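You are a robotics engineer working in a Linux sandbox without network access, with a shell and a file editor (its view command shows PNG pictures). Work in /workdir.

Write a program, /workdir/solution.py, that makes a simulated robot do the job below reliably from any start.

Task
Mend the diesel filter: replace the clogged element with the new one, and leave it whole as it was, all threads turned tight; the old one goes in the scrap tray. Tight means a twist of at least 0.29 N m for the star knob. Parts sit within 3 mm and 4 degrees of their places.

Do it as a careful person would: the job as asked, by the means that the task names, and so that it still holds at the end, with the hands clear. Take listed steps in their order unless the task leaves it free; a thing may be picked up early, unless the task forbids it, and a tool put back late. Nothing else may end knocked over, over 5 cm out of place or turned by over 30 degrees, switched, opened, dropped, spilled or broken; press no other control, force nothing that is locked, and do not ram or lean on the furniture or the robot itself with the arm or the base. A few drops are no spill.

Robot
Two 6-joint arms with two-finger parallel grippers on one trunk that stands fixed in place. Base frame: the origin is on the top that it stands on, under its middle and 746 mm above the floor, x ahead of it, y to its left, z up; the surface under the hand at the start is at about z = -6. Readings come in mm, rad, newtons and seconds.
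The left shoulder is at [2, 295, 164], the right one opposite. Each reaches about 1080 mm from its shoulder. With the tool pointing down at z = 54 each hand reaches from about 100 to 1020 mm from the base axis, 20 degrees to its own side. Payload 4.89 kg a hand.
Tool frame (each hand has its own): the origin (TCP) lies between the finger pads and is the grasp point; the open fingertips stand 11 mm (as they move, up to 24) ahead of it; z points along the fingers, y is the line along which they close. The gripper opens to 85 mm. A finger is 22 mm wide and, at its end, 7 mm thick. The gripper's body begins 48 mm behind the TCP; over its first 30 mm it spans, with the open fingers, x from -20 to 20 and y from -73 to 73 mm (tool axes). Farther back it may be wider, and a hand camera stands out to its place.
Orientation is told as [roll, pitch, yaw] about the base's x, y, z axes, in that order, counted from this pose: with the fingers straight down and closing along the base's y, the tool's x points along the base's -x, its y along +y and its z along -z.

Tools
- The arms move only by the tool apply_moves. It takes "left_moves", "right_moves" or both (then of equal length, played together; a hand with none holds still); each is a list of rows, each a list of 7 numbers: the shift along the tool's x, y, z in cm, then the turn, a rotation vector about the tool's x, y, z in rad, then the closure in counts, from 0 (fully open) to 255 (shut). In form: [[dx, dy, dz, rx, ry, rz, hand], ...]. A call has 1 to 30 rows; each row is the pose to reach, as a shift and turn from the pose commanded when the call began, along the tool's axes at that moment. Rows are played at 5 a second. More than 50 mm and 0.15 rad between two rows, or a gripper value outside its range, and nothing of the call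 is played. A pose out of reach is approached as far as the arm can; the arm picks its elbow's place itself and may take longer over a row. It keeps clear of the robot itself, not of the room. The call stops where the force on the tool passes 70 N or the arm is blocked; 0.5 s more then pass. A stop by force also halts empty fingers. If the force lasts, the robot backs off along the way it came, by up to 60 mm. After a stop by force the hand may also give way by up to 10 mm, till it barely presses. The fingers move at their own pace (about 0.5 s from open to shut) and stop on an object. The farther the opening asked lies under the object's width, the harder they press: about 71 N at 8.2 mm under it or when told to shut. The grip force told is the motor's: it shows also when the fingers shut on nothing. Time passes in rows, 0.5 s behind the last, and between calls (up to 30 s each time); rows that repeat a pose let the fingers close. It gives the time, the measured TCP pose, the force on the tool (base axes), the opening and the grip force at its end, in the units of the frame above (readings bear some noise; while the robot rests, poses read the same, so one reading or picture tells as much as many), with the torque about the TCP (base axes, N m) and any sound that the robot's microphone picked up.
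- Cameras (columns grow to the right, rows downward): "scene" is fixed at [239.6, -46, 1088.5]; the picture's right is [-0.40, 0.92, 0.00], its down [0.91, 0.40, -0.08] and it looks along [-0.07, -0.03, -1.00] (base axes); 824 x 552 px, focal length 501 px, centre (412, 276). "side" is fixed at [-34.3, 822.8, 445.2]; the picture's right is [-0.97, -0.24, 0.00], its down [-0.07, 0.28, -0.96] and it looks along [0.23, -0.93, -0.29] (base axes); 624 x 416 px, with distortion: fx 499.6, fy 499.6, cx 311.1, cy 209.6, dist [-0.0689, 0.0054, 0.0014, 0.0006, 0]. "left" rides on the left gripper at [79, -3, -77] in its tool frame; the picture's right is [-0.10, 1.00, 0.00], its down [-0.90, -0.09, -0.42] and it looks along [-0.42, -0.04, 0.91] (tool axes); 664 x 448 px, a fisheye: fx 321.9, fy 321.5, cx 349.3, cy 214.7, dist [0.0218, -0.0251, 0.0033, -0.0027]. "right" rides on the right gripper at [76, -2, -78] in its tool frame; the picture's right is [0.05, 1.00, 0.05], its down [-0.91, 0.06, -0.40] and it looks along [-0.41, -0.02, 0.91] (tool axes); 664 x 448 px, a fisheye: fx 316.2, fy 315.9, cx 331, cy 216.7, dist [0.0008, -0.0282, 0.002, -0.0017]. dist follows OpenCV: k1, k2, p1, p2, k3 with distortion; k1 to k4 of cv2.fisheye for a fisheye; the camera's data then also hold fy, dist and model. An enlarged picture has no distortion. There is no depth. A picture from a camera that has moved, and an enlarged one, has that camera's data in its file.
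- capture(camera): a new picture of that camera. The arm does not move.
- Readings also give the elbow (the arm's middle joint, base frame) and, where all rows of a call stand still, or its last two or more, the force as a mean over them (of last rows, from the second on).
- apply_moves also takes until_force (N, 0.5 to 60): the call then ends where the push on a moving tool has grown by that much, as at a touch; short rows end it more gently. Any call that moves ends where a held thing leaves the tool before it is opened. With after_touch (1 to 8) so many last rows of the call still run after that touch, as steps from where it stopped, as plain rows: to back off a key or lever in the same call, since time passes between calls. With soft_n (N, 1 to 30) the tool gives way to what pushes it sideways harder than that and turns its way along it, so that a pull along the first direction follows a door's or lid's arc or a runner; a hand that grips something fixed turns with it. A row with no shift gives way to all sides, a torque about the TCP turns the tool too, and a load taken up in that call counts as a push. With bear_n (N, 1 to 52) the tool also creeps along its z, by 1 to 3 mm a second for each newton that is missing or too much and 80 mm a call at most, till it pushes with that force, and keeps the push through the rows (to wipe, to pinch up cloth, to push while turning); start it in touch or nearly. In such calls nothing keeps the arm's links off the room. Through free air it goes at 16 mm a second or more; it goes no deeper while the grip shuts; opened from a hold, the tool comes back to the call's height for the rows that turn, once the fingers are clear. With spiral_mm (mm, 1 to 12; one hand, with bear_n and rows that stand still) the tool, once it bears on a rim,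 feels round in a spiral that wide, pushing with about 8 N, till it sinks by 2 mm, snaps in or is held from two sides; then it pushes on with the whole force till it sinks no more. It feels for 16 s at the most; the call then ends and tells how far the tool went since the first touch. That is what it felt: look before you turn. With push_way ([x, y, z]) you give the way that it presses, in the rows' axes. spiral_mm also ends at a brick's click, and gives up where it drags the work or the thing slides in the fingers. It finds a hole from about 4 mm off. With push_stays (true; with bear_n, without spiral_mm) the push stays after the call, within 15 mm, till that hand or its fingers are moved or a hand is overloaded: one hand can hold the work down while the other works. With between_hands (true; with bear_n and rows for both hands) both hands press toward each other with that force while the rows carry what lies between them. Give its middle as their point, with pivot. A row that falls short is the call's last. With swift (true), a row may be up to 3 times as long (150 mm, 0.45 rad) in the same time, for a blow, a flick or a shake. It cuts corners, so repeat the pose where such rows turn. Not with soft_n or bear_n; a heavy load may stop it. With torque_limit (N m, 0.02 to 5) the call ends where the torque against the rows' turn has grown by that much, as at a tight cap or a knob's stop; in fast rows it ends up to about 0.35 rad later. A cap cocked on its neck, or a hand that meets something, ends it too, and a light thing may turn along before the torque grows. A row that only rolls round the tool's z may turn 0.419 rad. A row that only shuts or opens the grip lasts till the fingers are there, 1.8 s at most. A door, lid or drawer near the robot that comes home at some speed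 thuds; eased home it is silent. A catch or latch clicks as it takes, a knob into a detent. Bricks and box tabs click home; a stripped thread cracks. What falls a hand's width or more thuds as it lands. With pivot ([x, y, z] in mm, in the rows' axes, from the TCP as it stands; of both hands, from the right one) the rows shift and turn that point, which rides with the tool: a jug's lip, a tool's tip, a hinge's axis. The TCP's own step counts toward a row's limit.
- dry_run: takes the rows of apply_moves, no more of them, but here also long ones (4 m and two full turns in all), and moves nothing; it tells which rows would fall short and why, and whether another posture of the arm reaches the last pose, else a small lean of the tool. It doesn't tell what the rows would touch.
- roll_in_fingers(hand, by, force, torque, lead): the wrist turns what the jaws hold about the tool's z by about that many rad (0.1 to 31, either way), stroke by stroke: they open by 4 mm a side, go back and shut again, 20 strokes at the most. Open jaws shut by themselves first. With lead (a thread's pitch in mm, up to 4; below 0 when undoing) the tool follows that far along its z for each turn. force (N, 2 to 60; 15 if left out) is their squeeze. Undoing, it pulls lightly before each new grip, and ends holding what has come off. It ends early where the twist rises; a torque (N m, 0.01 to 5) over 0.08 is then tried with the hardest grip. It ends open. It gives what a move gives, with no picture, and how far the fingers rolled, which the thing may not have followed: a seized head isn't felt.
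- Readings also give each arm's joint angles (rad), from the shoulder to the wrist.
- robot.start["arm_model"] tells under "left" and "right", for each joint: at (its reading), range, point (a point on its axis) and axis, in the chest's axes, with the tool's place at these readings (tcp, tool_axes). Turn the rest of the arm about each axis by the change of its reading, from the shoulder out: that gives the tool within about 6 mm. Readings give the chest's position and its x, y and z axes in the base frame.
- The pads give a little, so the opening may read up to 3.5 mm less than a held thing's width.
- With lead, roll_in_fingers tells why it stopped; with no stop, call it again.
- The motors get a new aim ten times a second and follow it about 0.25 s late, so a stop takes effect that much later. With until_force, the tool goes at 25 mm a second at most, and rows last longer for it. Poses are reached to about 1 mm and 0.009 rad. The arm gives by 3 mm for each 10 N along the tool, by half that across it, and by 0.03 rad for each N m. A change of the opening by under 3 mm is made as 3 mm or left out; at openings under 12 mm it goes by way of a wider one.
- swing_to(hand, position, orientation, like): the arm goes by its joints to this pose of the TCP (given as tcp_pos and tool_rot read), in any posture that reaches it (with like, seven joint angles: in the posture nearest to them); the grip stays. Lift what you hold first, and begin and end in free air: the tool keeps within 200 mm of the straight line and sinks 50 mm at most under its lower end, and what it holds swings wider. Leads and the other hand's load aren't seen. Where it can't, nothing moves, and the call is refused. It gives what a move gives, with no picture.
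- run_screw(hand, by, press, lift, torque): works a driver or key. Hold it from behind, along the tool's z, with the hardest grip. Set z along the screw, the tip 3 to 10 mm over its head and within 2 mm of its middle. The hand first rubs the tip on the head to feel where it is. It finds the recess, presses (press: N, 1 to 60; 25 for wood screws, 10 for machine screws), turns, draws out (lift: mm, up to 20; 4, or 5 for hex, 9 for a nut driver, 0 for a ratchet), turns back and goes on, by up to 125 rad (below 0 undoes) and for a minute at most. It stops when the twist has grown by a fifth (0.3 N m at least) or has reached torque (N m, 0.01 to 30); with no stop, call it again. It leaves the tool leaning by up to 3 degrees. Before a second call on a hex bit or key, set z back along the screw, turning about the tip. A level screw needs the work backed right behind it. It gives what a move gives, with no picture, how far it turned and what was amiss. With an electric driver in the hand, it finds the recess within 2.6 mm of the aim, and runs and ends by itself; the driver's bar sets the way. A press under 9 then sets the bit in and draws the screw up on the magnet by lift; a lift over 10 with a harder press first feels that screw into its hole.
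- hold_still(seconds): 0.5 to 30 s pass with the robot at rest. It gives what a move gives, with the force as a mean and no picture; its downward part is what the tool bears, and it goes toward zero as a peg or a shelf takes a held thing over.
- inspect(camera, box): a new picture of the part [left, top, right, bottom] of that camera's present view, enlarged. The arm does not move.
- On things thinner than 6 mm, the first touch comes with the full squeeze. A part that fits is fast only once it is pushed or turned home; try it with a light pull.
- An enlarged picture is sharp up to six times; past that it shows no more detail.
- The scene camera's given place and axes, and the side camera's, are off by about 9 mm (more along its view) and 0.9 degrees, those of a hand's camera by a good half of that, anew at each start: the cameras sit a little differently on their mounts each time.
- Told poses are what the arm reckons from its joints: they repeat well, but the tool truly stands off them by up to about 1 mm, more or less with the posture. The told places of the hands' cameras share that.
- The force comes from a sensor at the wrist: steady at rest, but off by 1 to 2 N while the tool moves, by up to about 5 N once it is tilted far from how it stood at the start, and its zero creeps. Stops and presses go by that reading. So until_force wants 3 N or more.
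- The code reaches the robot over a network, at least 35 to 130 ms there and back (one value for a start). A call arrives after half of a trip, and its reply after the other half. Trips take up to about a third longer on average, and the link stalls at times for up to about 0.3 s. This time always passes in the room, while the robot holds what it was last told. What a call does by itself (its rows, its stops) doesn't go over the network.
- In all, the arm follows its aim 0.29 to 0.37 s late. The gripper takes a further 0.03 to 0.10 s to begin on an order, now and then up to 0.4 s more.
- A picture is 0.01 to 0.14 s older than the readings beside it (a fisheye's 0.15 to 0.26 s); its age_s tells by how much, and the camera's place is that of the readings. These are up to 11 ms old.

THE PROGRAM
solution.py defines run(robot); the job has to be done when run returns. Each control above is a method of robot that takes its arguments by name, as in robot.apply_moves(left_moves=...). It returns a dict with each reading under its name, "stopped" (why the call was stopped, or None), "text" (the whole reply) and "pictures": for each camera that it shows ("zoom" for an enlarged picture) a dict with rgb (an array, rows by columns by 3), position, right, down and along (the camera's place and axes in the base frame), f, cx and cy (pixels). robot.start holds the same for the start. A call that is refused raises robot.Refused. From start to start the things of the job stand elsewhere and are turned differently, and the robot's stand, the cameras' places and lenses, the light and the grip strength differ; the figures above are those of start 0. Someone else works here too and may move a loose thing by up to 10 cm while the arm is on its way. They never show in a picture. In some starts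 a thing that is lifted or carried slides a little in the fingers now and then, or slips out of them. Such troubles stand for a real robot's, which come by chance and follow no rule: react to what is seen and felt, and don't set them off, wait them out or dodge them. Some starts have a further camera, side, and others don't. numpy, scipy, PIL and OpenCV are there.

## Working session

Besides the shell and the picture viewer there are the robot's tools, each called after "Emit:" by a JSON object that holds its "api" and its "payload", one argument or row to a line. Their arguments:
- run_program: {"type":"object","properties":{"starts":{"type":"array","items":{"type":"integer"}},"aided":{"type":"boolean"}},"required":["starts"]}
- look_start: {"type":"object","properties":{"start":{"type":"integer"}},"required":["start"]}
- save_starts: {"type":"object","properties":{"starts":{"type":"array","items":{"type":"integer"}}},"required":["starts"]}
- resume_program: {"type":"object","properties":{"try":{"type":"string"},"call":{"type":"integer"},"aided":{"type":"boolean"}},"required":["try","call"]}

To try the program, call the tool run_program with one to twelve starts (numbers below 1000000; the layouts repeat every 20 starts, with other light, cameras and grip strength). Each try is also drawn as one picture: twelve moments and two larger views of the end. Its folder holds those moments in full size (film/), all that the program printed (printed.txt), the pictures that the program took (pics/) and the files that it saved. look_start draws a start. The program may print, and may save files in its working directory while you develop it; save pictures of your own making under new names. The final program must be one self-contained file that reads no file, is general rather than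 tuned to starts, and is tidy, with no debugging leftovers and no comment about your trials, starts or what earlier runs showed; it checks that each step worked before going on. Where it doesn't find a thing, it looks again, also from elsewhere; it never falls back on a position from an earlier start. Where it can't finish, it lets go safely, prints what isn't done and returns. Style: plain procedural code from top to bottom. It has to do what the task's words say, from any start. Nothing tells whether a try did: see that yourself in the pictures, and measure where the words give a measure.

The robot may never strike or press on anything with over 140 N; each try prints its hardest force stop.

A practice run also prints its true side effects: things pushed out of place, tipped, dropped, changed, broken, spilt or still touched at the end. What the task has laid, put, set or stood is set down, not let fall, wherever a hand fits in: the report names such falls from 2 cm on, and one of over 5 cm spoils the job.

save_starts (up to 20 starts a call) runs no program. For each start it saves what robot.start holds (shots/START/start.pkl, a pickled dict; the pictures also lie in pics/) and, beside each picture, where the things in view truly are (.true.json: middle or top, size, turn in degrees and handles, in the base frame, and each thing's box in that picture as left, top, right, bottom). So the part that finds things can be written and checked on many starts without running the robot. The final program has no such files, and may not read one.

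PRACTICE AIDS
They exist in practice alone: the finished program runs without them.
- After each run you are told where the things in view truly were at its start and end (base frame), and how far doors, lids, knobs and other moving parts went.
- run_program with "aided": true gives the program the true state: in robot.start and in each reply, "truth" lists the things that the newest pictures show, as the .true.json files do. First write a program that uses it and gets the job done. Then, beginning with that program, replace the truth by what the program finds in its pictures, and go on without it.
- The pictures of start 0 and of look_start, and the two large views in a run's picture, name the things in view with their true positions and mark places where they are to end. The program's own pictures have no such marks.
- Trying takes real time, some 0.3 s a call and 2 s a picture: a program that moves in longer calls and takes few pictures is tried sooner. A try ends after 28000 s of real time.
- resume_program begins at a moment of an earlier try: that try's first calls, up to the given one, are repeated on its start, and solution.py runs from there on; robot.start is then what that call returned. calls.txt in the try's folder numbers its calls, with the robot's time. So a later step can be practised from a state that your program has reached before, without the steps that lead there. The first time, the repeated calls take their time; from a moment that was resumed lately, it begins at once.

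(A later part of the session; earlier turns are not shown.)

```bash
cd /workdir && wc -l src/*.py && cat dev/build.sh && cat src/30_motion.py
```

```text
  191 src/10_shapes.py
  324 src/20_vision.py
  165 src/30_motion.py
  316 src/40_finding.py
  552 src/50_handling.py
 1548 total
#!/bin/bash
# build.sh final | dev [run call] ; EXTRA=file adds an experiment
cd /workdir
cat src/*.py > solution.py
if [ "$1" = dev ]; then
  [ -n "$EXTRA" ] && cat $EXTRA >> solution.py
  cat dev/tail.py >> solution.py
  if [ -n "$2" ]; then echo "_REPLAY = ('$2', $3)" >> solution.py; else echo "_REPLAY = None" >> solution.py; fi
fi
python3 -c "import ast;ast.parse(open('solution.py').read())" && wc -l solution.py
# ---------------------------------------------------------------- moving

DOWN = np.diag([-1.0, 1.0, -1.0])
STILL = np.zeros(6)
SLIGHT_LEAN = 0.18

# How far each arm's plane lies to the left of its hand.
SIDEWAYS = {'left': 136, 'right': -136}


def reading(name):
    return S['reply'][S['hand'] + '_' + name]


def hand_pose():
    tool = Rotation.from_euler('xyz', reading('tool_rot')).as_matrix() @ DOWN
    return np.array(reading('tcp_pos'), float), tool


def use(hand):
    """Make this the hand that moves, keeping what is known of the other."""
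    S['hands'][S['hand']] = {key: S.get(key) for key in ('aim', 'opening', 'held', 'held width', 'in hand')}
    S.update(S['hands'].get(hand, {'aim': None}), hand=hand)
    S['aim'] = S['aim'] or hand_pose()


def held_pose():
    tcp, tool = hand_pose()
    p, R = S['in hand']
    return tcp + tool @ p, tool @ R


def pointing_down(yaw):
    return turned(yaw * Z) @ DOWN


def yaw_of(tool):
    A = tool @ DOWN
    return np.arctan2(A[1, 0] - A[0, 1], A[0, 0] + A[1, 1])


def heading(p):
    """The hand's yaw over a place when its wrist is in the middle of its range."""
    d = p - S['bases'][S['hand']]
    return bearing(d) + np.arcsin(SIDEWAYS[S['hand']] / max(length(d[:2]), 150))


def play(rows, **options):
    """Play rows of shift and turn at the present opening; tell why they stopped, if they did."""
    closure = int(np.clip(3 * (85 - S['opening']), 0, 255))
    moves = [row + [closure] for row in (np.array(rows) / [10, 10, 10, 1, 1, 1]).tolist()]
    S['reply'] = S['robot'].apply_moves(**{S['hand'] + '_moves': moves}, **options)
    # Rows count from the commanded pose, which the readings show only to the arm's resolution.
    (p, R), (tcp, tool) = S['aim'], hand_pose()
    shift, turn = p + R @ rows[-1][:3] - tcp, turn_of(R @ turned(rows[-1][3:]) @ tool.T)
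    S['aim'] = tcp + 0.8 * np.clip(shift, -0.6, 0.6), turned(0.8 * np.clip(turn, -0.005, 0.005)) @ tool
    if S['held'] and reading('width') < max(S['held width'] - 4, S['held width'] / 2):
        name, S['held'] = S['held'], None
        S['places'][name] = held_pose()
        raise Failed(f'the {name} slipped out of the fingers')
    return S['reply']['stopped']


def set_opening(opening):
    S['opening'] = opening
    play([STILL])


def path(start, end, step):
    """Poses from one pose to another, round the arm's base and within the wrist's range."""
    base, ends = S['bases'][S['hand']], []
    for p, tool in (start, end):
        middle = heading(p - 240 * tool[:, 2])
        yaw = middle + wrapped(yaw_of(tool) - middle)
        lean = turn_of(tool @ pointing_down(yaw).T)
        ends.append(np.array([length((p - base)[:2]), bearing(p - base), p[2], yaw, *lean]))
    change = ends[1] - ends[0]
    way = length(change[:3] * [1, max(ends[0][0], ends[1][0]), 1])
    count = int(max(way / step, (abs(change[3]) + length(change[4:])) / 0.13)) + 1
    return [(at_height(base + e[0] * toward(e[1]), e[2]), turned(e[4:]) @ pointing_down(e[3]))
            for e in np.linspace(*ends, count + 1)[1:]]


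def reach(p, tool, step=40, **options):
    """Move toward a pose; tell why the hand stopped on the way, if it did."""
    for _ in range(12):
        tcp, axes = S['aim']
        poses = path((tcp, axes), (p, tool), step)
        rows = [np.append((q - tcp) @ axes, turn_of(axes.T @ A)) for q, A in poses[:23]]
        stopped = play(rows + rows[-1:], **options)
        if stopped or len(rows) == len(poses):
            return stopped
    return 'out of reach'


def go(p, tool, **options):
    """Move to a pose through free air."""
    stopped = reach(p, tool, **options)
    tcp, axes = hand_pose()
    if stopped or length(tcp - p) > 6 or length(turn_of(axes.T @ tool)) > 0.05:
        raise Failed(f'the hand did not get to {p.round()}: {stopped or "out of reach"}')


def clear_height():
    """The height of the TCP at which the hand and its load pass over the filter."""
    hanging = length(S['in hand'][0]) if S['held'] else 0
    return S['table'] + 175 * S['scale'] + 15 + max(hanging, 24)


def rise():
    tcp, tool = hand_pose()
    if tcp[2] < clear_height() - 3:
        go(at_height(tcp, clear_height()), tool, step=20)


def travel(p, tool):
    """Rise, cross over and come down to a pose, feeling for anything in the way."""
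    rise()
    over, height = at_height(p, max(p[2], clear_height())), hand_pose()[0][2]
    if height > over[2] + 80:
        reach(at_height(within_reach(p, S['hand']), min(height, 420)), tool)
    go(over, tool)
    if p[2] < over[2]:
        go(p, tool, until_force=8)


def within_reach(p, hand='left'):
    """The place nearest to this one that a hand can be held high over."""
    way = at_height(p - S['bases'][hand], 0)
    return p + unit(way) * (np.clip(length(way), 280, 780) - length(way))


def reaches(hand, p):
    return length(within_reach(p, hand) - p) < 55


def most_lean(p):
    """How far the hand may lean at a place: only slightly where its wrist is over the filter."""
    wrist = p + turned(heading(p) * Z) @ [-190, SIDEWAYS[S['hand']] / 2, 0]
    return SLIGHT_LEAN if length((wrist - S['housing'])[:2]) < 160 else 0.4


def stretch_to(p):
    """How far the hand has to lean out to get to a place."""
    return np.clip((length((p - S['bases'][S['hand']])[:2]) - 830) / 240, 0, most_lean(p))


def reaching(p, yaw):
    """The hand's attitude over a place: straight down, or leaning out if the place is far."""
    return pointing_down(yaw) @ turned(-stretch_to(p) * np.cos(yaw - heading(p)) * Y)


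def swivel(turn, step):
    """Turn the hand about its own axes by a step a row; tell why it stopped, if it did."""
    return play(np.linspace(STILL, np.append([0, 0, 0], turn), int(length(turn) / step) + 2)[1:])


def park():
    """Swing the arm outward and back, out of the other arm's way."""
    tcp, tool = hand_pose()
    go(at_height(tcp, 400), tool)
    aside = at_height(S['bases'][S['hand']] + 500 * toward(2.42 if S['hand'] == 'left' else -2.42), 400)
    go(aside, pointing_down(heading(aside)))
```

```bash
cd /workdir && sed -n 1,420p src/50_handling.py
```

```text
# ---------------------------------------------------------------- handling parts

# The opening with which the fingers come down round each part.
OPENINGS = {'knob': 64, 'cover': 64, 'old element': 85, 'new element': 85}

# Each part's holds when it stands, lies on its side or lies on its top. A hold is the width and
# height of the place gripped, its distance from the part's axis, and how far it is ahead of the TCP.
HOLDS = {'knob': [(39.4, 16.4, 0, 13.4), (39.4, 16.4, 0, 11), (39.4, 16.4, 0, 16.5)],
         'cover': [(35, 48, 0, 17.8), (35, 56, 0, 14), (4.5, 8, 42.3, 14)],
         'old element': [(55.5, 73, 0, 12.3), (55.5, 30, 0, 8)],
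         'new element': [(55.5, 73, 0, 12.3), (55.5, 30, 0, 8)]}


def tilt_of(R):
    return np.arctan2(length(R[:2, 2]), R[2, 2])


def rest_of(R):
    """0 for a part that stands or leans, 1 for one on its side, 2 for one on its top."""
    return int(tilt_of(R) > 0.95) + int(tilt_of(R) > 2.3)


def grasp_pose(name, p, R, yaw):
    """The hand's pose to grip a part from above, at about this yaw if the part's tilt allows."""
    rest = rest_of(R)
    _, height, aside, ahead = HOLDS[name][rest]
    point = p + height * S['scale'] * R[:, 2]
    if np.sin(tilt_of(R)) > np.sin(most_lean(p)):
        yaw += wrapped(bearing(R[:, 2]) - yaw, 2 * np.pi if rest == 1 else np.pi)
    elif name == 'knob':
        # One lobe bears on one pad and two on the other.
        lobe = bearing(R[:, 0])
        yaw += wrapped(lobe - np.pi / 2 - yaw, LOBE / 2)
        point = point + 0.6 * np.cos(7 * (yaw + np.pi / 2 - lobe)) * toward(yaw + np.pi / 2)
    lean = np.clip(tilt_of(R) - rest * np.pi / 2, -most_lean(p), most_lean(p))
    tool = turned(lean * unit(np.cross(Z, R[:, 2]))) @ reaching(p, yaw)
    return point - tool @ [0, aside * S['scale'], ahead], tool


def shut_on(name, p, R, tolerance=4):
    """Shut the fingers on a part at this pose and check that they have it."""
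    width, _, aside, _ = S['scale'] * np.array(HOLDS[name][rest_of(R)])
    set_opening(width - 8 if 'element' in name else 0)
    if abs(reading('width') - width) > tolerance:
        play([STILL] * 3)
    if abs(reading('width') - width) > tolerance:
        set_opening(OPENINGS[name])
        raise Failed(f'the fingers did not close on the {name}')
    tcp, tool = hand_pose()
    S['held'], S['held width'] = name, reading('width')
    S['in hand'] = (p - tcp) @ tool * [1, 0, 1] + aside * Y, tool.T @ R


def let_go():
    name, S['held'] = S['held'], None
    set_opening(OPENINGS[name])
    if reading('width') < S['opening'] - 5:
        play([STILL] * 3)


def has_moved(name, by):
    """Look at a loose part again; tell whether it is seen elsewhere."""
    before = middle_of(name)
    return see_loose(look(), name, before, 140) and length(middle_of(name) - before) > by


def cramped(name):
    """Whether this is the knob, lying too near something to be gripped from straight above."""
    middle, needed = middle_of(name), 70 if rest_of(S['places'][name][1]) == 1 else 30
    return (name == 'knob' and middle[2] < S['table'] + 60
            and room_at(middle, name) < min(needed, room_at(free_spot(name, []), name) - 25))


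def come_down_on(name, tcp, tool):
    """Bring the open fingers round a loose part."""
    near = length(hand_pose()[0] - tcp) < 80 and abs(wrapped(yaw_of(hand_pose()[1]) - yaw_of(tool))) < 0.5
    S['opening'] = OPENINGS[name]
    (go if near else travel)(tcp - 30 * tool[:, 2], tool)
    reach(tcp, tool, until_force=6)
    if length(hand_pose()[0] - tcp) > 6:
        raise Failed(f'the fingers do not get round the {name}')


def pick_up(name):
    """Get a loose part into the left hand, looking at it again on the way down."""
    shape = SHAPES[name]
    for _ in range(8):
        S['opening'] = OPENINGS[name]
        find_loose(name)
        over = middle_of(name) + (np.hypot(shape['radius'], shape['height'] / 2) + 32) * Z
        if reaches('right', over) and not reaches('left', over):
            with_right_hand(bring_near, name)
            continue
        if cramped(name):
            bring_near(name)
            continue
        yaw = roomy_yaw(over, name)
        travel(over, reaching(over, yaw))
        if has_moved(name, 10):
            continue
        if not rest_of(S['places'][name][1]):
            come_down_on(name, *grasp_pose(name, *S['places'][name], yaw))
            if not has_moved(name, 4):
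                shut_on(name, *S['places'][name])
        elif reaches('right', over):
            with_right_hand(pass_upright, name)
        else:
            bring_near(name)
        if S['held']:
            return
    raise Failed(f'the {name} does not stay in place')


def grip_seated(name):
    """Grip the uppermost part of the filter."""
    S['opening'] = OPENINGS[name]
    find_filter()
    tcp, tool = grasp_pose(name, seat_of(name), UPRIGHT, heading(S['housing']))
    go(at_height(tcp, clear_height()), tool)
    go(tcp, tool, until_force=6)
    shut_on(name, seat_of(name), UPRIGHT)


def lift_off():
    """Draw the held part straight up off the stud."""
    tcp, tool = hand_pose()
    go(at_height(tcp, clear_height()), tool, until_force=10)
    S['stack'] = [name for name in S['stack'] if name != S['held']]


def holding_at(place, tool, lean=SLIGHT_LEAN):
    """The hand's pose, within a lean of this attitude, that stands the held part on a place."""
    p, R = S['in hand']
    tool = turned(unit(np.cross(tool @ R[:, 2], Z)) * min(tilt_of(tool @ R), lean)) @ tool
    return place - tool @ p, tool


def check_hold():
    if S['hand'] == 'left':
        see_held(look())


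def lower_onto(place, tool, push):
    """Lower the held part till it bears; tell whether it does so at the place's height."""
    tcp, tool = holding_at(place, tool)
    touched = hand_pose()[0][2] > tcp[2] + 16 and reach(tcp + 15 * Z, tool, until_force=push)
    touched = touched or reach(tcp - 8 * Z, tool, step=2, until_force=push)
    if touched and abs(held_pose()[0][2] - place[2]) > 3:
        check_hold()
    return bool(touched) and -7 < held_pose()[0][2] - place[2] < 3.5


def set_down(place):
    """Stand the held part on a place and let it go; tell whether there was ground for it."""
    name = S['held']
    tool = pointing_down(roomy_yaw(place, name))
    travel(*holding_at(place + 45 * Z, tool))
    check_hold()
    go(*holding_at(place + 40 * Z, tool))
    if not lower_onto(place, tool, 5):
        return False
    S['places'][name] = held_pose()
    let_go()
    rise()
    return True


def let_settle():
    """Put the held part on a bare spot however it hangs in the fingers."""
    name, (p, R) = S['held'], S['in hand']
    spot = free_spot(name, [])
    _, tool = holding_at(spot, pointing_down(roomy_yaw(spot, name)))
    travel(at_height(spot, 20 - over_table(SHAPES[name], tool @ p, tool @ R)), tool)
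    reach(spot + 20 * Z, tool, step=2, until_force=5)
    S['places'][name] = held_pose()
    let_go()
    rise()


def lay_aside():
    name, tried = S['held'], []
    for _ in range(6):
        spot = free_spot(name, tried)
        tried.append(spot)
        view = without_load(look_down_on(spot, heading(spot)))
        if is_bare(view, spot, SHAPES[name]['radius'] + 10) and set_down(spot):
            return
    raise Failed(f'there is no bare spot for the {name}')


def scrap():
    """Stand the held part in the scrap tray and see that the tray is round it."""
    name = S['held']
    find_tray()
    if not set_down(S['tray']):
        raise Failed(f'the {name} does not reach the floor of the tray')
    find_tray()
    if length(S['tray'] - S['places'][name][0]) > 50:
        raise Failed(f'the {name} is not in the tray')


def mount():
    """Put the held part over the stud into its seat; the knob goes to the start of its thread."""
    name = S['held']
    push = 12 if name == 'new element' else 6
    for _ in range(3):
        see_held(find_filter())
        tool, place = pointing_down(heading(S['housing'])), seat_of(name) + 7 * Z * (name == 'knob')
        entry = at_height(place, S['table'] + 161 * S['scale'] + 6)
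        go(*holding_at(entry + 12 * Z, tool))
        check_hold()
        go(*holding_at(entry, tool))
        if lower_onto(place, tool, push):
            break
        play([STILL] * 3, bear_n=10, spiral_mm=3)
        play([STILL] * 5, bear_n=1)
        if lower_onto(at_height(held_pose()[0], place[2]), tool, push):
            break
        lift_off()
    else:
        raise Failed(f'the {name} does not go into its seat')
    S['stack'] = S['stack'] + [name]
    if name == 'knob':
        twist(2.0, 3, torque_limit=0.2)
    let_go()
    find_filter()


# ---------------------------------------------------------------- help from the right hand

# Where the right hand turns a part up from its side or its top, and by how much it pitches.
MEETINGS = {1: (np.array([290.0, 30.0, 500.0]), -np.pi / 2), 2: (np.array([230.0, -60.0, 520.0]), np.pi)}
WAITING = np.array([340.0, 600.0, 600.0])


def make_way():
    """Take the left hand up and aside, and go on with the right."""
    use('left')
    tcp, tool = hand_pose()
    if length(tcp - WAITING) > 10:
        go(at_height(within_reach(tcp), max(tcp[2] + 50, 380)), tool)
        go(WAITING, pointing_down(heading(WAITING)))
    use('right')


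def take_over(name):
    """Grip with the left hand the part that the right holds upright, and draw the right back."""
    (p, R), across = held_pose(), bearing(hand_pose()[1][:, 1])
    use('left')
    yaw = heading(p) + wrapped(across - heading(p), np.pi)
    S['opening'] = HOLDS[name][0][0] * S['scale'] + 16
    for height in (40, 0):
        tcp, tool = grasp_pose(name, p, R, yaw)
        go(tcp + height * Z, tool, **({} if height else {'until_force': 6}))
        score, *seen = settle(look(), SHAPES[name], p, R, 8, 1)
        if score > 0.5:
            p, R = seen
        tcp, tool = grasp_pose(name, p, R, yaw_of(tool))
        go(tcp + height * Z, tool)
    shut_on(name, p, R)
    use('right')
    let_go()
    play(np.linspace(STILL, [0, 0, -60, 0, 0, 0], 4))


def grip_as_it_lies(name):
    p, R = S['places'][name]
    ends = middle_of(name) + np.outer([-100, 100], R[:, 2])
    if 'element' in name and rest_of(R) and room_at(ends, name).argmax():
        # The hand's camera comes down beyond the foot.
        turn_end_for_end(name)
    yaw = roomy_yaw(p, name, HOLDS[name][rest_of(R)][2])
    come_down_on(name, *grasp_pose(name, *S['places'][name], yaw))
    shut_on(name, *S['places'][name])


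def bring_near(name):
    """Move a part, as it lies, to a bare spot that both hands reach."""
    if cramped(name):
        # It is gripped any way round, and the hand leans away from all but the low tray.
        (p, R), middle = S['places'][name], middle_of(name)
        lean = most_lean(middle) * (length(middle - S['tray']) > 130)
        tool = pointing_down(roomy_yaw(middle, name)) @ turned(-lean * Y)
        come_down_on(name, middle - (9 if rest_of(R) == 1 else 17) * tool[:, 2], tool)
        shut_on(name, p, R, tolerance=19)
    else:
        grip_as_it_lies(name)
    let_settle()


def pass_upright(name):
    """Pick up a fallen part with the right hand, turn it upright and pass it to the left hand."""
    grip_as_it_lies(name)
    meeting, pitch = MEETINGS[rest_of(held_pose()[1])]
    down = pointing_down(heading(meeting))
    halfway = down @ turned(pitch / 2 * Y)
    travel(meeting, down)
    try:
        for tool in (halfway, holding_at(meeting, down @ turned(pitch * Y), 1.0)[1]):
            swivel(turn_of(S['aim'][1].T @ tool), 0.12)
        if tilt_of(held_pose()[1]) > 0.2:
            raise Failed(f'the right hand does not turn the {name} upright')
        take_over(name)
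    finally:
        make_way()
        for tool in (halfway, down):
            swivel(turn_of(S['aim'][1].T @ tool), 0.12)
        if S['held']:
            let_settle()


def with_right_hand(step, name):
    """Do a step with the right hand while the left waits aside."""
    make_way()
    try:
        step(name)
    finally:
        park()
        use('left')


# ---------------------------------------------------------------- the knob's thread

STROKE = 4.4
TIGHT = 0.29


def grip_knob(wrist):
    """Grip the knob on its stud with the wrist at about this angle; give its height over its seat."""
    S['opening'] = OPENINGS['knob']
    tcp, tool = hand_pose()
    pose = None
    if length(tcp - seat_of('knob')) < 45:
        swivel((wrapped(yaw_of(tool) - heading(tcp)) - wrist) * Z, 0.4)
        view = look()
        pose = see_filter(view, S['stack']) and see_knob_on_stud(view, S['housing'])
    if not pose or length((pose[0] - tcp)[:2]) > 6:
        pose = see_knob_on_stud(find_filter(), S['housing'])
        travel(*grasp_pose('knob', *pose, heading(pose[0]) + wrist))
    go(*grasp_pose('knob', *pose, heading(pose[0]) + wrist))
    shut_on('knob', *pose)
    if reading('grip_force') > 52 and not S['slick']:
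        # A squeeze of about 45 N lets the wrist feel the twist.
        set_opening(reading('width') - 420 / reading('grip_force'))
    return pose[0][2] - seat_of('knob')[2]


def bear_down(press):
    """Press on the held knob, which keeps the housing from turning along."""
    S['grip height'] = hand_pose()[0][2]
    play([STILL] * 4, bear_n=press)


def pads_slid():
    """Whether the pads have slid down the knob; if so, they squeeze their hardest from now on."""
    slid = hand_pose()[0][2] < S['grip height'] - 3
    S['slick'] |= slid
    return slid


def turn_knob(angles, **options):
    """Turn the held knob about the stud through these angles, till stopped; above 0 tightens."""
    tcp, tool = hand_pose()
    pivot = (at_height(S['housing'], tcp[2]) - tcp) @ tool
    return play(np.outer(angles, np.append([0, 0, 0], -Z @ tool)), pivot=pivot.tolist(), **options)


def twist(angle, press, step=0.149, **options):
    """Turn the knob by a step a row while pressing on it; tell why it stopped, if it did."""
    calls = 4 if press > 10 else 1
    angles = np.linspace(0, angle / calls, int(abs(angle) / calls / step) + 2)[1:]
    bear_down(press)
    for _ in range(calls):
        stopped = turn_knob(angles, bear_n=press, **options)
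        if stopped or pads_slid():
            break
    play([STILL] * 5, bear_n=1)
    return stopped


def firm_press():
    """As hard a press as the present grip bears without sliding."""
    return float(np.clip(0.58 * reading('grip_force'), 20, 28))


def comes_free():
    """Pull lightly on the held knob; tell whether it comes up."""
    tcp, tool = hand_pose()
    reach(tcp + 6 * Z, tool, step=1.5, until_force=4)
    return hand_pose()[0][2] - tcp[2] > 2


def unscrew():
    """Undo the knob stroke by stroke, till a light pull lifts it."""
    for stroke in range(20):
        gap = grip_knob(-STROKE / 2)
        if stroke == 0 and gap < 2.5:
            twist(-STROKE, firm_press())
        elif twist(-STROKE, 8, torque_limit=0.15) and gap > 5:
            # A knob that has dropped back onto the end of its thread binds till it is run on again.
            let_go()
            grip_knob(STROKE / 2)
            twist(STROKE, 8, torque_limit=0.15)
        if not pads_slid() and comes_free():
            return
        let_go()
    raise Failed('the knob does not come off its thread')


def screw_down():
    """Run the knob down its thread till it meets the cover, slowly for the last turns."""
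    for _ in range(18):
        near = grip_knob(STROKE / 2) < 2.5
        press, step = (firm_press(), 0.075) if near else (8, 0.149)
        stopped = twist(STROKE, press, step, torque_limit=0.12)
        let_go()
        if stopped and near:
            return
    raise Failed('the knob does not run down to the cover')
```

```bash
cd /workdir && sed -n 420,560p src/50_handling.py; cat src/40_finding.py
```

```text
def wind_up():
    """Turn the seated knob in small steps till the twist is well over that asked; give the twist."""
    zero = reading('wrist_torque')[2]
    grip_knob(0.0)
    press, twists = firm_press(), [0.0]
    bear_down(press)
    for step in range(14):
        turn_knob([0.04], bear_n=press + 2.5 * max(step - 5, 0))
        twists.append(reading('wrist_torque')[2] - zero)
        # Only a twist that was felt twice counts.
        felt = sorted(twists)[-2]
        if felt > 1.45 * TIGHT or pads_slid():
            break
    play([STILL] * 5, bear_n=1)
    let_go()
    return felt


def tighten():
    screw_down()
    felt = wind_up()
    if felt < 1.45 * TIGHT and S['slick']:
        felt = wind_up()
    knob, _ = see_knob_on_stud(find_filter(), S['housing'])
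    if felt < 1.15 * TIGHT or knob[2] - seat_of('knob')[2] > 3:
        raise Failed('the knob does not come tight on the cover')
    print(f'The knob is turned to {felt:.2f} N m.')


# ---------------------------------------------------------------- the job

def take(name):
    """Get a part upright into the left hand and lift it, from the filter or from the table."""
    if name == 'knob' and name in S['stack']:
        unscrew()
    elif name in S['stack']:
        grip_seated(name)
    elif not S['held']:
        pick_up(name)
    S['places'].pop(name, None)
    if length((hand_pose()[0] - S['housing'])[:2]) < 60:
        lift_off()
    rise()
    if tilt_of(DOWN @ S['in hand'][1]) > 0.15:
        let_settle()
        take(name)


def take_off(name):
    """Take a part off the filter and leave it on the table."""
    if name not in S['stack'] and not S['held']:
        find_loose(name)
        if middle_of(name)[2] < S['table'] + 60:
            return
    take(name)
    lay_aside()


def discard(name):
    take(name)
    scrap()


def fit(name):
    take(name)
    mount()


def persist(step, name):
    """Do a step with a part; after a slip or a miss see how things stand and try again."""
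    for tries_left in range(5, -1, -1):
        try:
            return step(name)
        except (Failed, S['robot'].Refused) as trouble:
            if not tries_left:
                raise
            print(f'Trying again: {trouble}.')
        if S['held'] in S['stack']:
            let_go()
        if not S['held']:
            set_opening(OPENINGS[name])
            check_seat(name)


def get_ready():
    use('right')
    park()
    use('left')
    try:
        survey()
    except Failed:
        survey()


def stand_clear():
    """Set down what is held, and lift the hand away."""
    try:
        if S['held'] in S['stack']:
            let_go()
        elif S['held']:
            let_settle()
        rise()
    except (Failed, S['robot'].Refused) as trouble:
        print(f'The hand could not get clear: {trouble}.')


def run(robot):
    start = robot.start
    bases = {hand: np.add(start['chest position'], start['arm_model'][hand]['point'][0])
             for hand in ('left', 'right')}
    S.clear()
    S.update({'robot': robot, 'reply': start, 'bases': bases, 'hand': 'left', 'hands': {}, 'opening': 85,
              'held': None, 'slick': False, 'fix': np.zeros(7), 'scale': 1.0, 'table': -6.0,
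              'knob hue': 0.5, 'places': {}, 'stack': ['old element', 'cover', 'knob']})
    steps = [('finding the parts', get_ready),
             ('taking off the knob', persist, take_off, 'knob'),
             ('taking off the cover', persist, take_off, 'cover'),
             ('scrapping the clogged element', persist, discard, 'old element'),
             ('fitting the new element', persist, fit, 'new element'),
             ('fitting the cover', persist, fit, 'cover'),
             ('fitting the knob', persist, fit, 'knob'),
             ('tightening the knob', tighten)]
    for k, (_, step, *arguments) in enumerate(steps):
        try:
            step(*arguments)
        except (Failed, robot.Refused) as trouble:
            print(f'Stopped: {trouble}. Not done:', ', '.join(rest[0] for rest in steps[k:]))
            break
    else:
        print('The element is replaced and the filter is whole again.')
    stand_clear()
# ---------------------------------------------------------------- finding things

SURE = 0.6
CELL = 5
CELLS = grid(np.arange(-200, 750, CELL), np.arange(-650, 650, CELL), [0])[:, :, 0]

# Places to overlook the table from: x, y and the wrist's angle.
LOOKOUTS = [(310, 170, 0.0), (300, -50, 0.0), (260, -230, 0.0),
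            (390, -160, 0.9), (200, -150, -0.6), (380, 60, -0.9)]


def look():
    picture = S['robot'].capture(camera='left')['pictures']['left']
    return make_view(picture, S['fix'], *hand_pose(), reading('width'))


def look_out(x, y, wrist):
    p = np.array([x, y, 370.0])
    travel(p, pointing_down(heading(p) + wrist))
    return look()


def without_load(view):
    """The view with the held part blanked out."""
    view = {**view, 'seen': view['seen'].copy()}
    if S['held']:
        for z0, z1, r0, r1, _ in SHAPES[S['held']]['solids']:
            blank_out(view, placed(np.vstack([ring(r0 + 3, z0), ring(r1 + 3, z1)]), *held_pose())[0])
    return view


def map_room(views):
    """Map how far each cell of the table is from the nearest thing (below 0 inside it)."""
    bare, seen = 0.0, 0.0
    for view in views:
        pixels = project(view, CELLS + S['table'] * Z)
        sure = lookup(view['seen'], pixels) * (unit(view['eye'] - CELLS)[..., 2] > 0.55)
        bare, seen = bare + sure * lookup(view['colours'], pixels, TABLE), seen + sure
    free = cv2.medianBlur((bare > 0.4 + 0.15 * seen).astype(np.uint8), 5)
    for name, (p, _) in S['places'].items():
        free[length((CELLS - p)[..., :2]) < SHAPES[name]['radius'] + 25] = 1
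    S['room'] = CELL * (cv2.distanceTransform(free, cv2.DIST_L2, 5)
                        - cv2.distanceTransform(1 - free, cv2.DIST_L2, 5))


def middle_of(name):
    p, R = S['places'][name]
    return p + to_middle(SHAPES[name], R)


def mapped_room(points):
    return lookup(S['room'], (points - CELLS[0, 0])[..., 1::-1] / CELL)


def room_at(points, own=None):
    """The distance from places on the table to the nearest thing but the named part."""
    room = mapped_room(points)
    things = [(middle_of(name), SHAPES[name]['radius']) for name in S['places'] if name != own]
    for p, radius in things + [(S['housing'], 85), (S['tray'], 85)]:
        room = np.minimum(room, length((points - p)[..., :2]) - radius)
    return room


def roomy_yaw(p, own, aside=0):
    """The yaw at which the hand and its camera have the most room over, or aside of, a place."""
    outposts = np.array([[0, 45, 0], [0, -45, 0], [0, 75, 0], [0, -75, 0], [65, 0, 0], [100, 0, 0]])

    def merit(wrist):
        points = p + (outposts - aside * Y) @ pointing_down(heading(p) + wrist).T
        to_arms = min(length((points - base)[:, :2]).min() for base in S['bases'].values())
        return (np.minimum(room_at(points, own), 30).mean() + min(to_arms, 170)
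                - (2 + 500 * stretch_to(p)) * abs(wrist))

    return heading(p) + max(np.linspace(-2.6, 2.6, 27), key=merit)


def free_spot(own, tried):
    """A bare spot beside the filter that both hands reach, with nothing tall to pass on the way."""
    left, right = (length((CELLS - S['bases'][hand])[..., :2]) for hand in ('left', 'right'))
    way, ahead = length(CELLS - S['housing']), CELLS[..., 0]
    excess = [350 - left, left - 740, 250 - right, way - 270, 170 - ahead, ahead - S['housing'][0] - 90]
    merit = np.minimum(room_at(CELLS, own), 125) - 0.1 * way - np.maximum(excess, 0).sum(0)
    for p in tried:
        merit[length(CELLS - p) < 50] -= 100
    return at_height(CELLS.reshape(-1, 3)[merit.argmax()], S['table'])


def is_bare(view, spot, radius):
    """Whether the view shows nothing but the table within a radius of a spot."""
    pixels = project(view, spot + np.vstack([ring(r, 0) for r in np.arange(5, radius, 5)])[:, :3])
    return seen_mean(lookup(view['colours'], pixels, OTHER) > 0.9, lookup(view['seen'], pixels), 1) < 0.1


def see_tray(view):
    """Note where the view shows the scrap tray; tell whether it does."""
    pixels = project(view, CELLS + (S['table'] + 30) * Z)
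    vivid = lookup(view['colours'], pixels, WARM) * lookup(view['seen'], pixels)
    patches, _ = cv2.findContours(cv2.medianBlur((vivid > 0.5).astype(np.uint8), 3),
                                  cv2.RETR_EXTERNAL, cv2.CHAIN_APPROX_SIMPLE)
    for patch in sorted(patches, key=cv2.contourArea, reverse=True):
        (v, u), sides, _ = cv2.minAreaRect(patch)
        middle = CELLS[0, 0] + [CELL * u, CELL * v, S['table'] + 4]
        if (105 < CELL * min(sides) and CELL * max(sides) < 230 and middle[0] > 50
                and cv2.contourArea(patch) > 0.5 * sides[0] * sides[1]):
            S['tray'] = middle
            return True
    return False


def see_filter(view, stack):
    """Note where the view shows the housing with this stack of parts on it; tell whether it does."""
    view = without_load(view)
    for span in (12, 130):
        for score, p, _ in search(view, stacked(stack), S['housing'], span, play=0)[:1]:
            if score > SURE and shows_top(view, stack, p):
                S['housing'], S['stack'] = p, stack
                return True
    return False


def shows_top(view, stack, housing):
    """Whether the view shows the uppermost part of a stack in its seat."""
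    if 'knob' in stack:
        return bool(see_knob_on_stud(view, housing))
    shape = stacked(stack, stack[-1:])
    return quality(view, shape, *refine(view, shape, housing, UPRIGHT, [1, 1, 0.3, 0, 0, 0])) > SURE


def see_knob_on_stud(view, housing):
    """The knob's pose on the stud, or None if the view does not show it there."""
    shape, seat = SHAPES['knob'], housing + SEATS['knob'] * S['scale'] * Z
    p, R = best_of(view, shape, [(seat, A) for A in spins(shape)], np.arange(-3, 12, 0.5)[:, None] * Z)
    p, R = refine(view, shape, p, R, [0, 0, 2, 0, 0, 0.2])
    loosely = refine(view, shape, p, R, [1, 1, 1, 0.03, 0.03, 0.1])
    return (p, R) if quality(view, shape, *loosely) > 0.5 else None


def landing_places(shape, centre, span):
    """Points near a place where a part may have come down, on the table or on the filter."""
    offsets = np.arange(-span, span + 1, shape['radius'] / 4)
    points = at_height(centre, S['table']) + grid(offsets, offsets, [0]).reshape(-1, 3)
    on_filter = points[length(points - S['housing']) < 45]
    return np.vstack([points] + [on_filter + z * Z for z in (85, 105, 125, 150)])


def may_lie(name, points):
    """Whether a part may lie at these points; a dark one is not looked for among other things."""
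    if name in ('knob', 'new element'):
        return np.ones(points.shape[:-1], bool)
    return ((mapped_room(points) > 0) | (length((points - S['housing'])[..., :2]) < 130)
            | (length((points - S['tray'])[..., :2]) < 110))


def possible(name, p, R):
    """Whether a loose part can have this pose: not sunk into the table or the housing."""
    shape = SHAPES[name]
    middle, girth = p + to_middle(shape, R), min(shape['radius'], shape['height'] / 2)
    x, y, z = (middle - S['housing']) / S['scale']
    in_housing = np.hypot(x, y) < 30 + girth and z < 88 + girth
    return may_lie(name, middle) and over_table(shape, p, R) > -4 and not in_housing


def see_loose(view, name, centre, span):
    """Note where the view shows a loose part near a place; tell whether it does."""
    shape = SHAPES[name]
    found = [f for f in search(view, shape, at_height(centre, S['table']), span) if possible(name, *f[1:])]
    if 'room' in S and all(f[0] < 0.75 for f in found):
        grounds = landing_places(shape, centre, span)
        fallen = search_fallen(view, shape, grounds[may_lie(name, grounds)])
        if name in S['places']:
            fallen += [climb(view, shape, [S['places'][name]]), come_to_rest(view, shape, *S['places'][name])]
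        # With more freedom a wrong pose fits more easily, so it has to fit better.
        found += [(score - 0.08, p, R) for score, p, R in fallen if possible(name, p, R)]
    score, p, R = max(found, key=lambda f: f[0], default=(0, None, None))
    if score > SURE:
        S['places'][name] = p, R
        if 'element' in name and R[2, 2] < 0:
            turn_end_for_end(name)
    return score > SURE


def turn_end_for_end(name):
    """Count an element's other end as its foot."""
    p, R = S['places'][name]
    S['places'][name] = p + 2 * to_middle(SHAPES[name], R), R @ DOWN


def see_held(view):
    """Note how the held part has slid or swung between the pads; tell whether the view shows it."""
    shape, (tcp, tool), (p, R) = SHAPES[S['held']], hand_pose(), held_pose()
    pads = tcp + 12 * tool[:, 2]
    fits = []
    for span, leans in ((3, [0.0]), (14, np.linspace(-0.4, 0.4, 17))):
        offsets = np.arange(-span, span + 0.1, 0.66)
        swings = [turned(lean * tool[:, 1]) for lean in leans]
        pose = best_of(view, shape, [(pads + A @ (p - pads), A @ R) for A in swings],
                       grid(offsets, [-0.7, 0, 0.7], offsets).reshape(-1, 3) @ tool.T)
        pose = refine(view, shape, *pose, [3, 0.5, 3, 0, 0.05 if len(leans) > 1 else 0, 0.03], tool)
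        fits.append((quality(view, shape, *pose), *pose))
    slid, swung = fits
    has_swung = length(swung[2][:, 2] - R[:, 2]) > 0.035 and swung[0] > slid[0]
    score, p, R = swung if has_swung or swung[0] > slid[0] + 0.15 else slid
    if score > 0.5:
        S['in hand'] = (p - tcp) @ tool, tool.T @ R
    return score > 0.5


def seat_of(name):
    return S['housing'] + SEATS[name] * S['scale'] * Z


def look_down_on(p, yaw):
    """Look at a place from just beyond it, where neither fingers nor load hide it."""
    tool = pointing_down(yaw)
    travel(at_height(p - 50 * tool[:, 0], clear_height() + 10), tool)
    return look()


def find_filter():
    """Look at the filter, check the stack of parts on it and give the view."""
    for wrist in (0.0, 0.8, -0.8, 1.6):
        view = look_down_on(S['housing'], heading(S['housing']) + wrist)
        if see_filter(view, S['stack']):
            return view
    raise Failed('the filter is not seen as it should be')


def check_seat(name):
    """After a mishap, see whether a part sits in its seat."""
    S['stack'] = others = [other for other in S['stack'] if other != name]
    S['places'].setdefault(name, (seat_of(name), UPRIGHT))
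    for wrist in (0.0, 0.8):
        if see_filter(look_down_on(S['housing'], heading(S['housing']) + wrist), others + [name]):
            return


def find_tray():
    """Look at the tray from above till it is seen twice in the same place."""
    for lookout in LOOKOUTS:
        before = S['tray']
        if not see_tray(without_load(look_down_on(before, heading(before)))):
            see_tray(without_load(look_out(*lookout)))
        elif length(S['tray'] - before) < 20:
            return
    raise Failed('the scrap tray is not found')


def find_loose(name):
    """Look for a loose part from over its last place, then from elsewhere."""
    if name in S['places']:
        p = within_reach(middle_of(name))
        travel(at_height(p, clear_height() + 10), pointing_down(roomy_yaw(p, name)))
        if see_loose(look(), name, middle_of(name), 140):
            return
    for lookout in LOOKOUTS:
        if see_loose(look_out(*lookout), name, hand_pose()[0], 380):
            p = within_reach(middle_of(name))
            if see_loose(look_down_on(p, heading(p)), name, middle_of(name), 60):
                return
    raise Failed(f'the {name} is not found')


def calibrate(shape, view, pose):
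    """Circle over a shape that one view shows, fit the camera to it and give the views and its place."""
    views, poses, (p, R), scale = [view], [pose], pose, S['scale']
    top = p + shape['height'] * scale * Z
    ray = top - view['eye']
    top = view['eye'] + ray * (S['table'] + shape['height'] * scale - view['eye'][2]) / ray[2]
    for wrist, lean, aim in ((0.0, (0, 0, 0), (0, 0, 130)), (1.2, (0, 0.25, 0), (0, 0, 75)),
                             (1.2, (-0.25, 0, 0), (0, 0, 55)), (0.3, (0, 0, 0), (20, 60, 50)),
                             (-0.3, (0, 0, 0), (20, -60, 50)), (-1.2, (0.25, 0, 0), (0, 0, 55)),
                             (-1.2, (0, -0.25, 0), (0, 0, 55)), (0.0, (0, 0, 0), (0, 0, 35))):
        tool = pointing_down(heading(top) + wrist) @ turned(lean)
        go(top - tool @ aim, tool)
        view = look()
        found = search(view, shape, top - shape['height'] * S['scale'] * Z, 40, R, play=9)
        if found and found[0][0] > 0.5:
            views.append(view)
            poses.append(found[0][1:])
            fix, p, R, scale = fit_camera(views, shape, poses)
            top = p + shape['height'] * scale * Z
    if len(views) < 6:
        raise Failed('the filter is not seen from enough sides')
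    S['fix'], S['scale'] = fix, scale
    views = [{**view, **camera_of(view['picture'], fix)} for view in views]
    if min(quality(view, shape, p, R) for view in views[1:]) < 0.45:
        raise Failed('the views of the filter do not agree')
    return views, p


def survey():
    """Find the filter, the tray and the new element, and map the bare table."""
    shape, views, sightings = stacked(S['stack'], ['housing', 'cover', 'knob']), [], []
    for lookout in LOOKOUTS:
        views.append(look_out(*lookout))
        found = search(views[-1], shape, at_height(hand_pose()[0], S['table']), 330, play=9)
        sightings += [(f[0], views[-1], f[1:]) for f in found if f[0] > 0.55]
        if sightings and len(views) >= 3:
            break
    else:
        raise Failed('the filter is not found')
    close_views, S['housing'] = calibrate(shape, *max(sightings, key=lambda s: s[0])[1:])
    S['table'] = S['housing'][2]
    face, _ = placed(ring(12, SHAPES['knob']['height']), seat_of('knob'), UPRIGHT)
    S['knob hue'] = np.median([lookup(view['hue'], project(view, face)) for view in close_views])
    views = [{**view, **camera_of(view['picture'], S['fix'])} for view in views]
    if not (any(see_tray(view) for view in views + close_views)
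            or any(see_tray(look_out(*lookout)) for lookout in LOOKOUTS[::-1])):
        raise Failed('the scrap tray is not found')
    if not any(see_loose(view, 'new element', view['eye'], 400) for view in views[::-1]):
        find_loose('new element')
    map_room(views + close_views[1:])
    # The roomiest spot is kept for the cover.
    S['places']['cover'] = free_spot('cover', []), UPRIGHT
```

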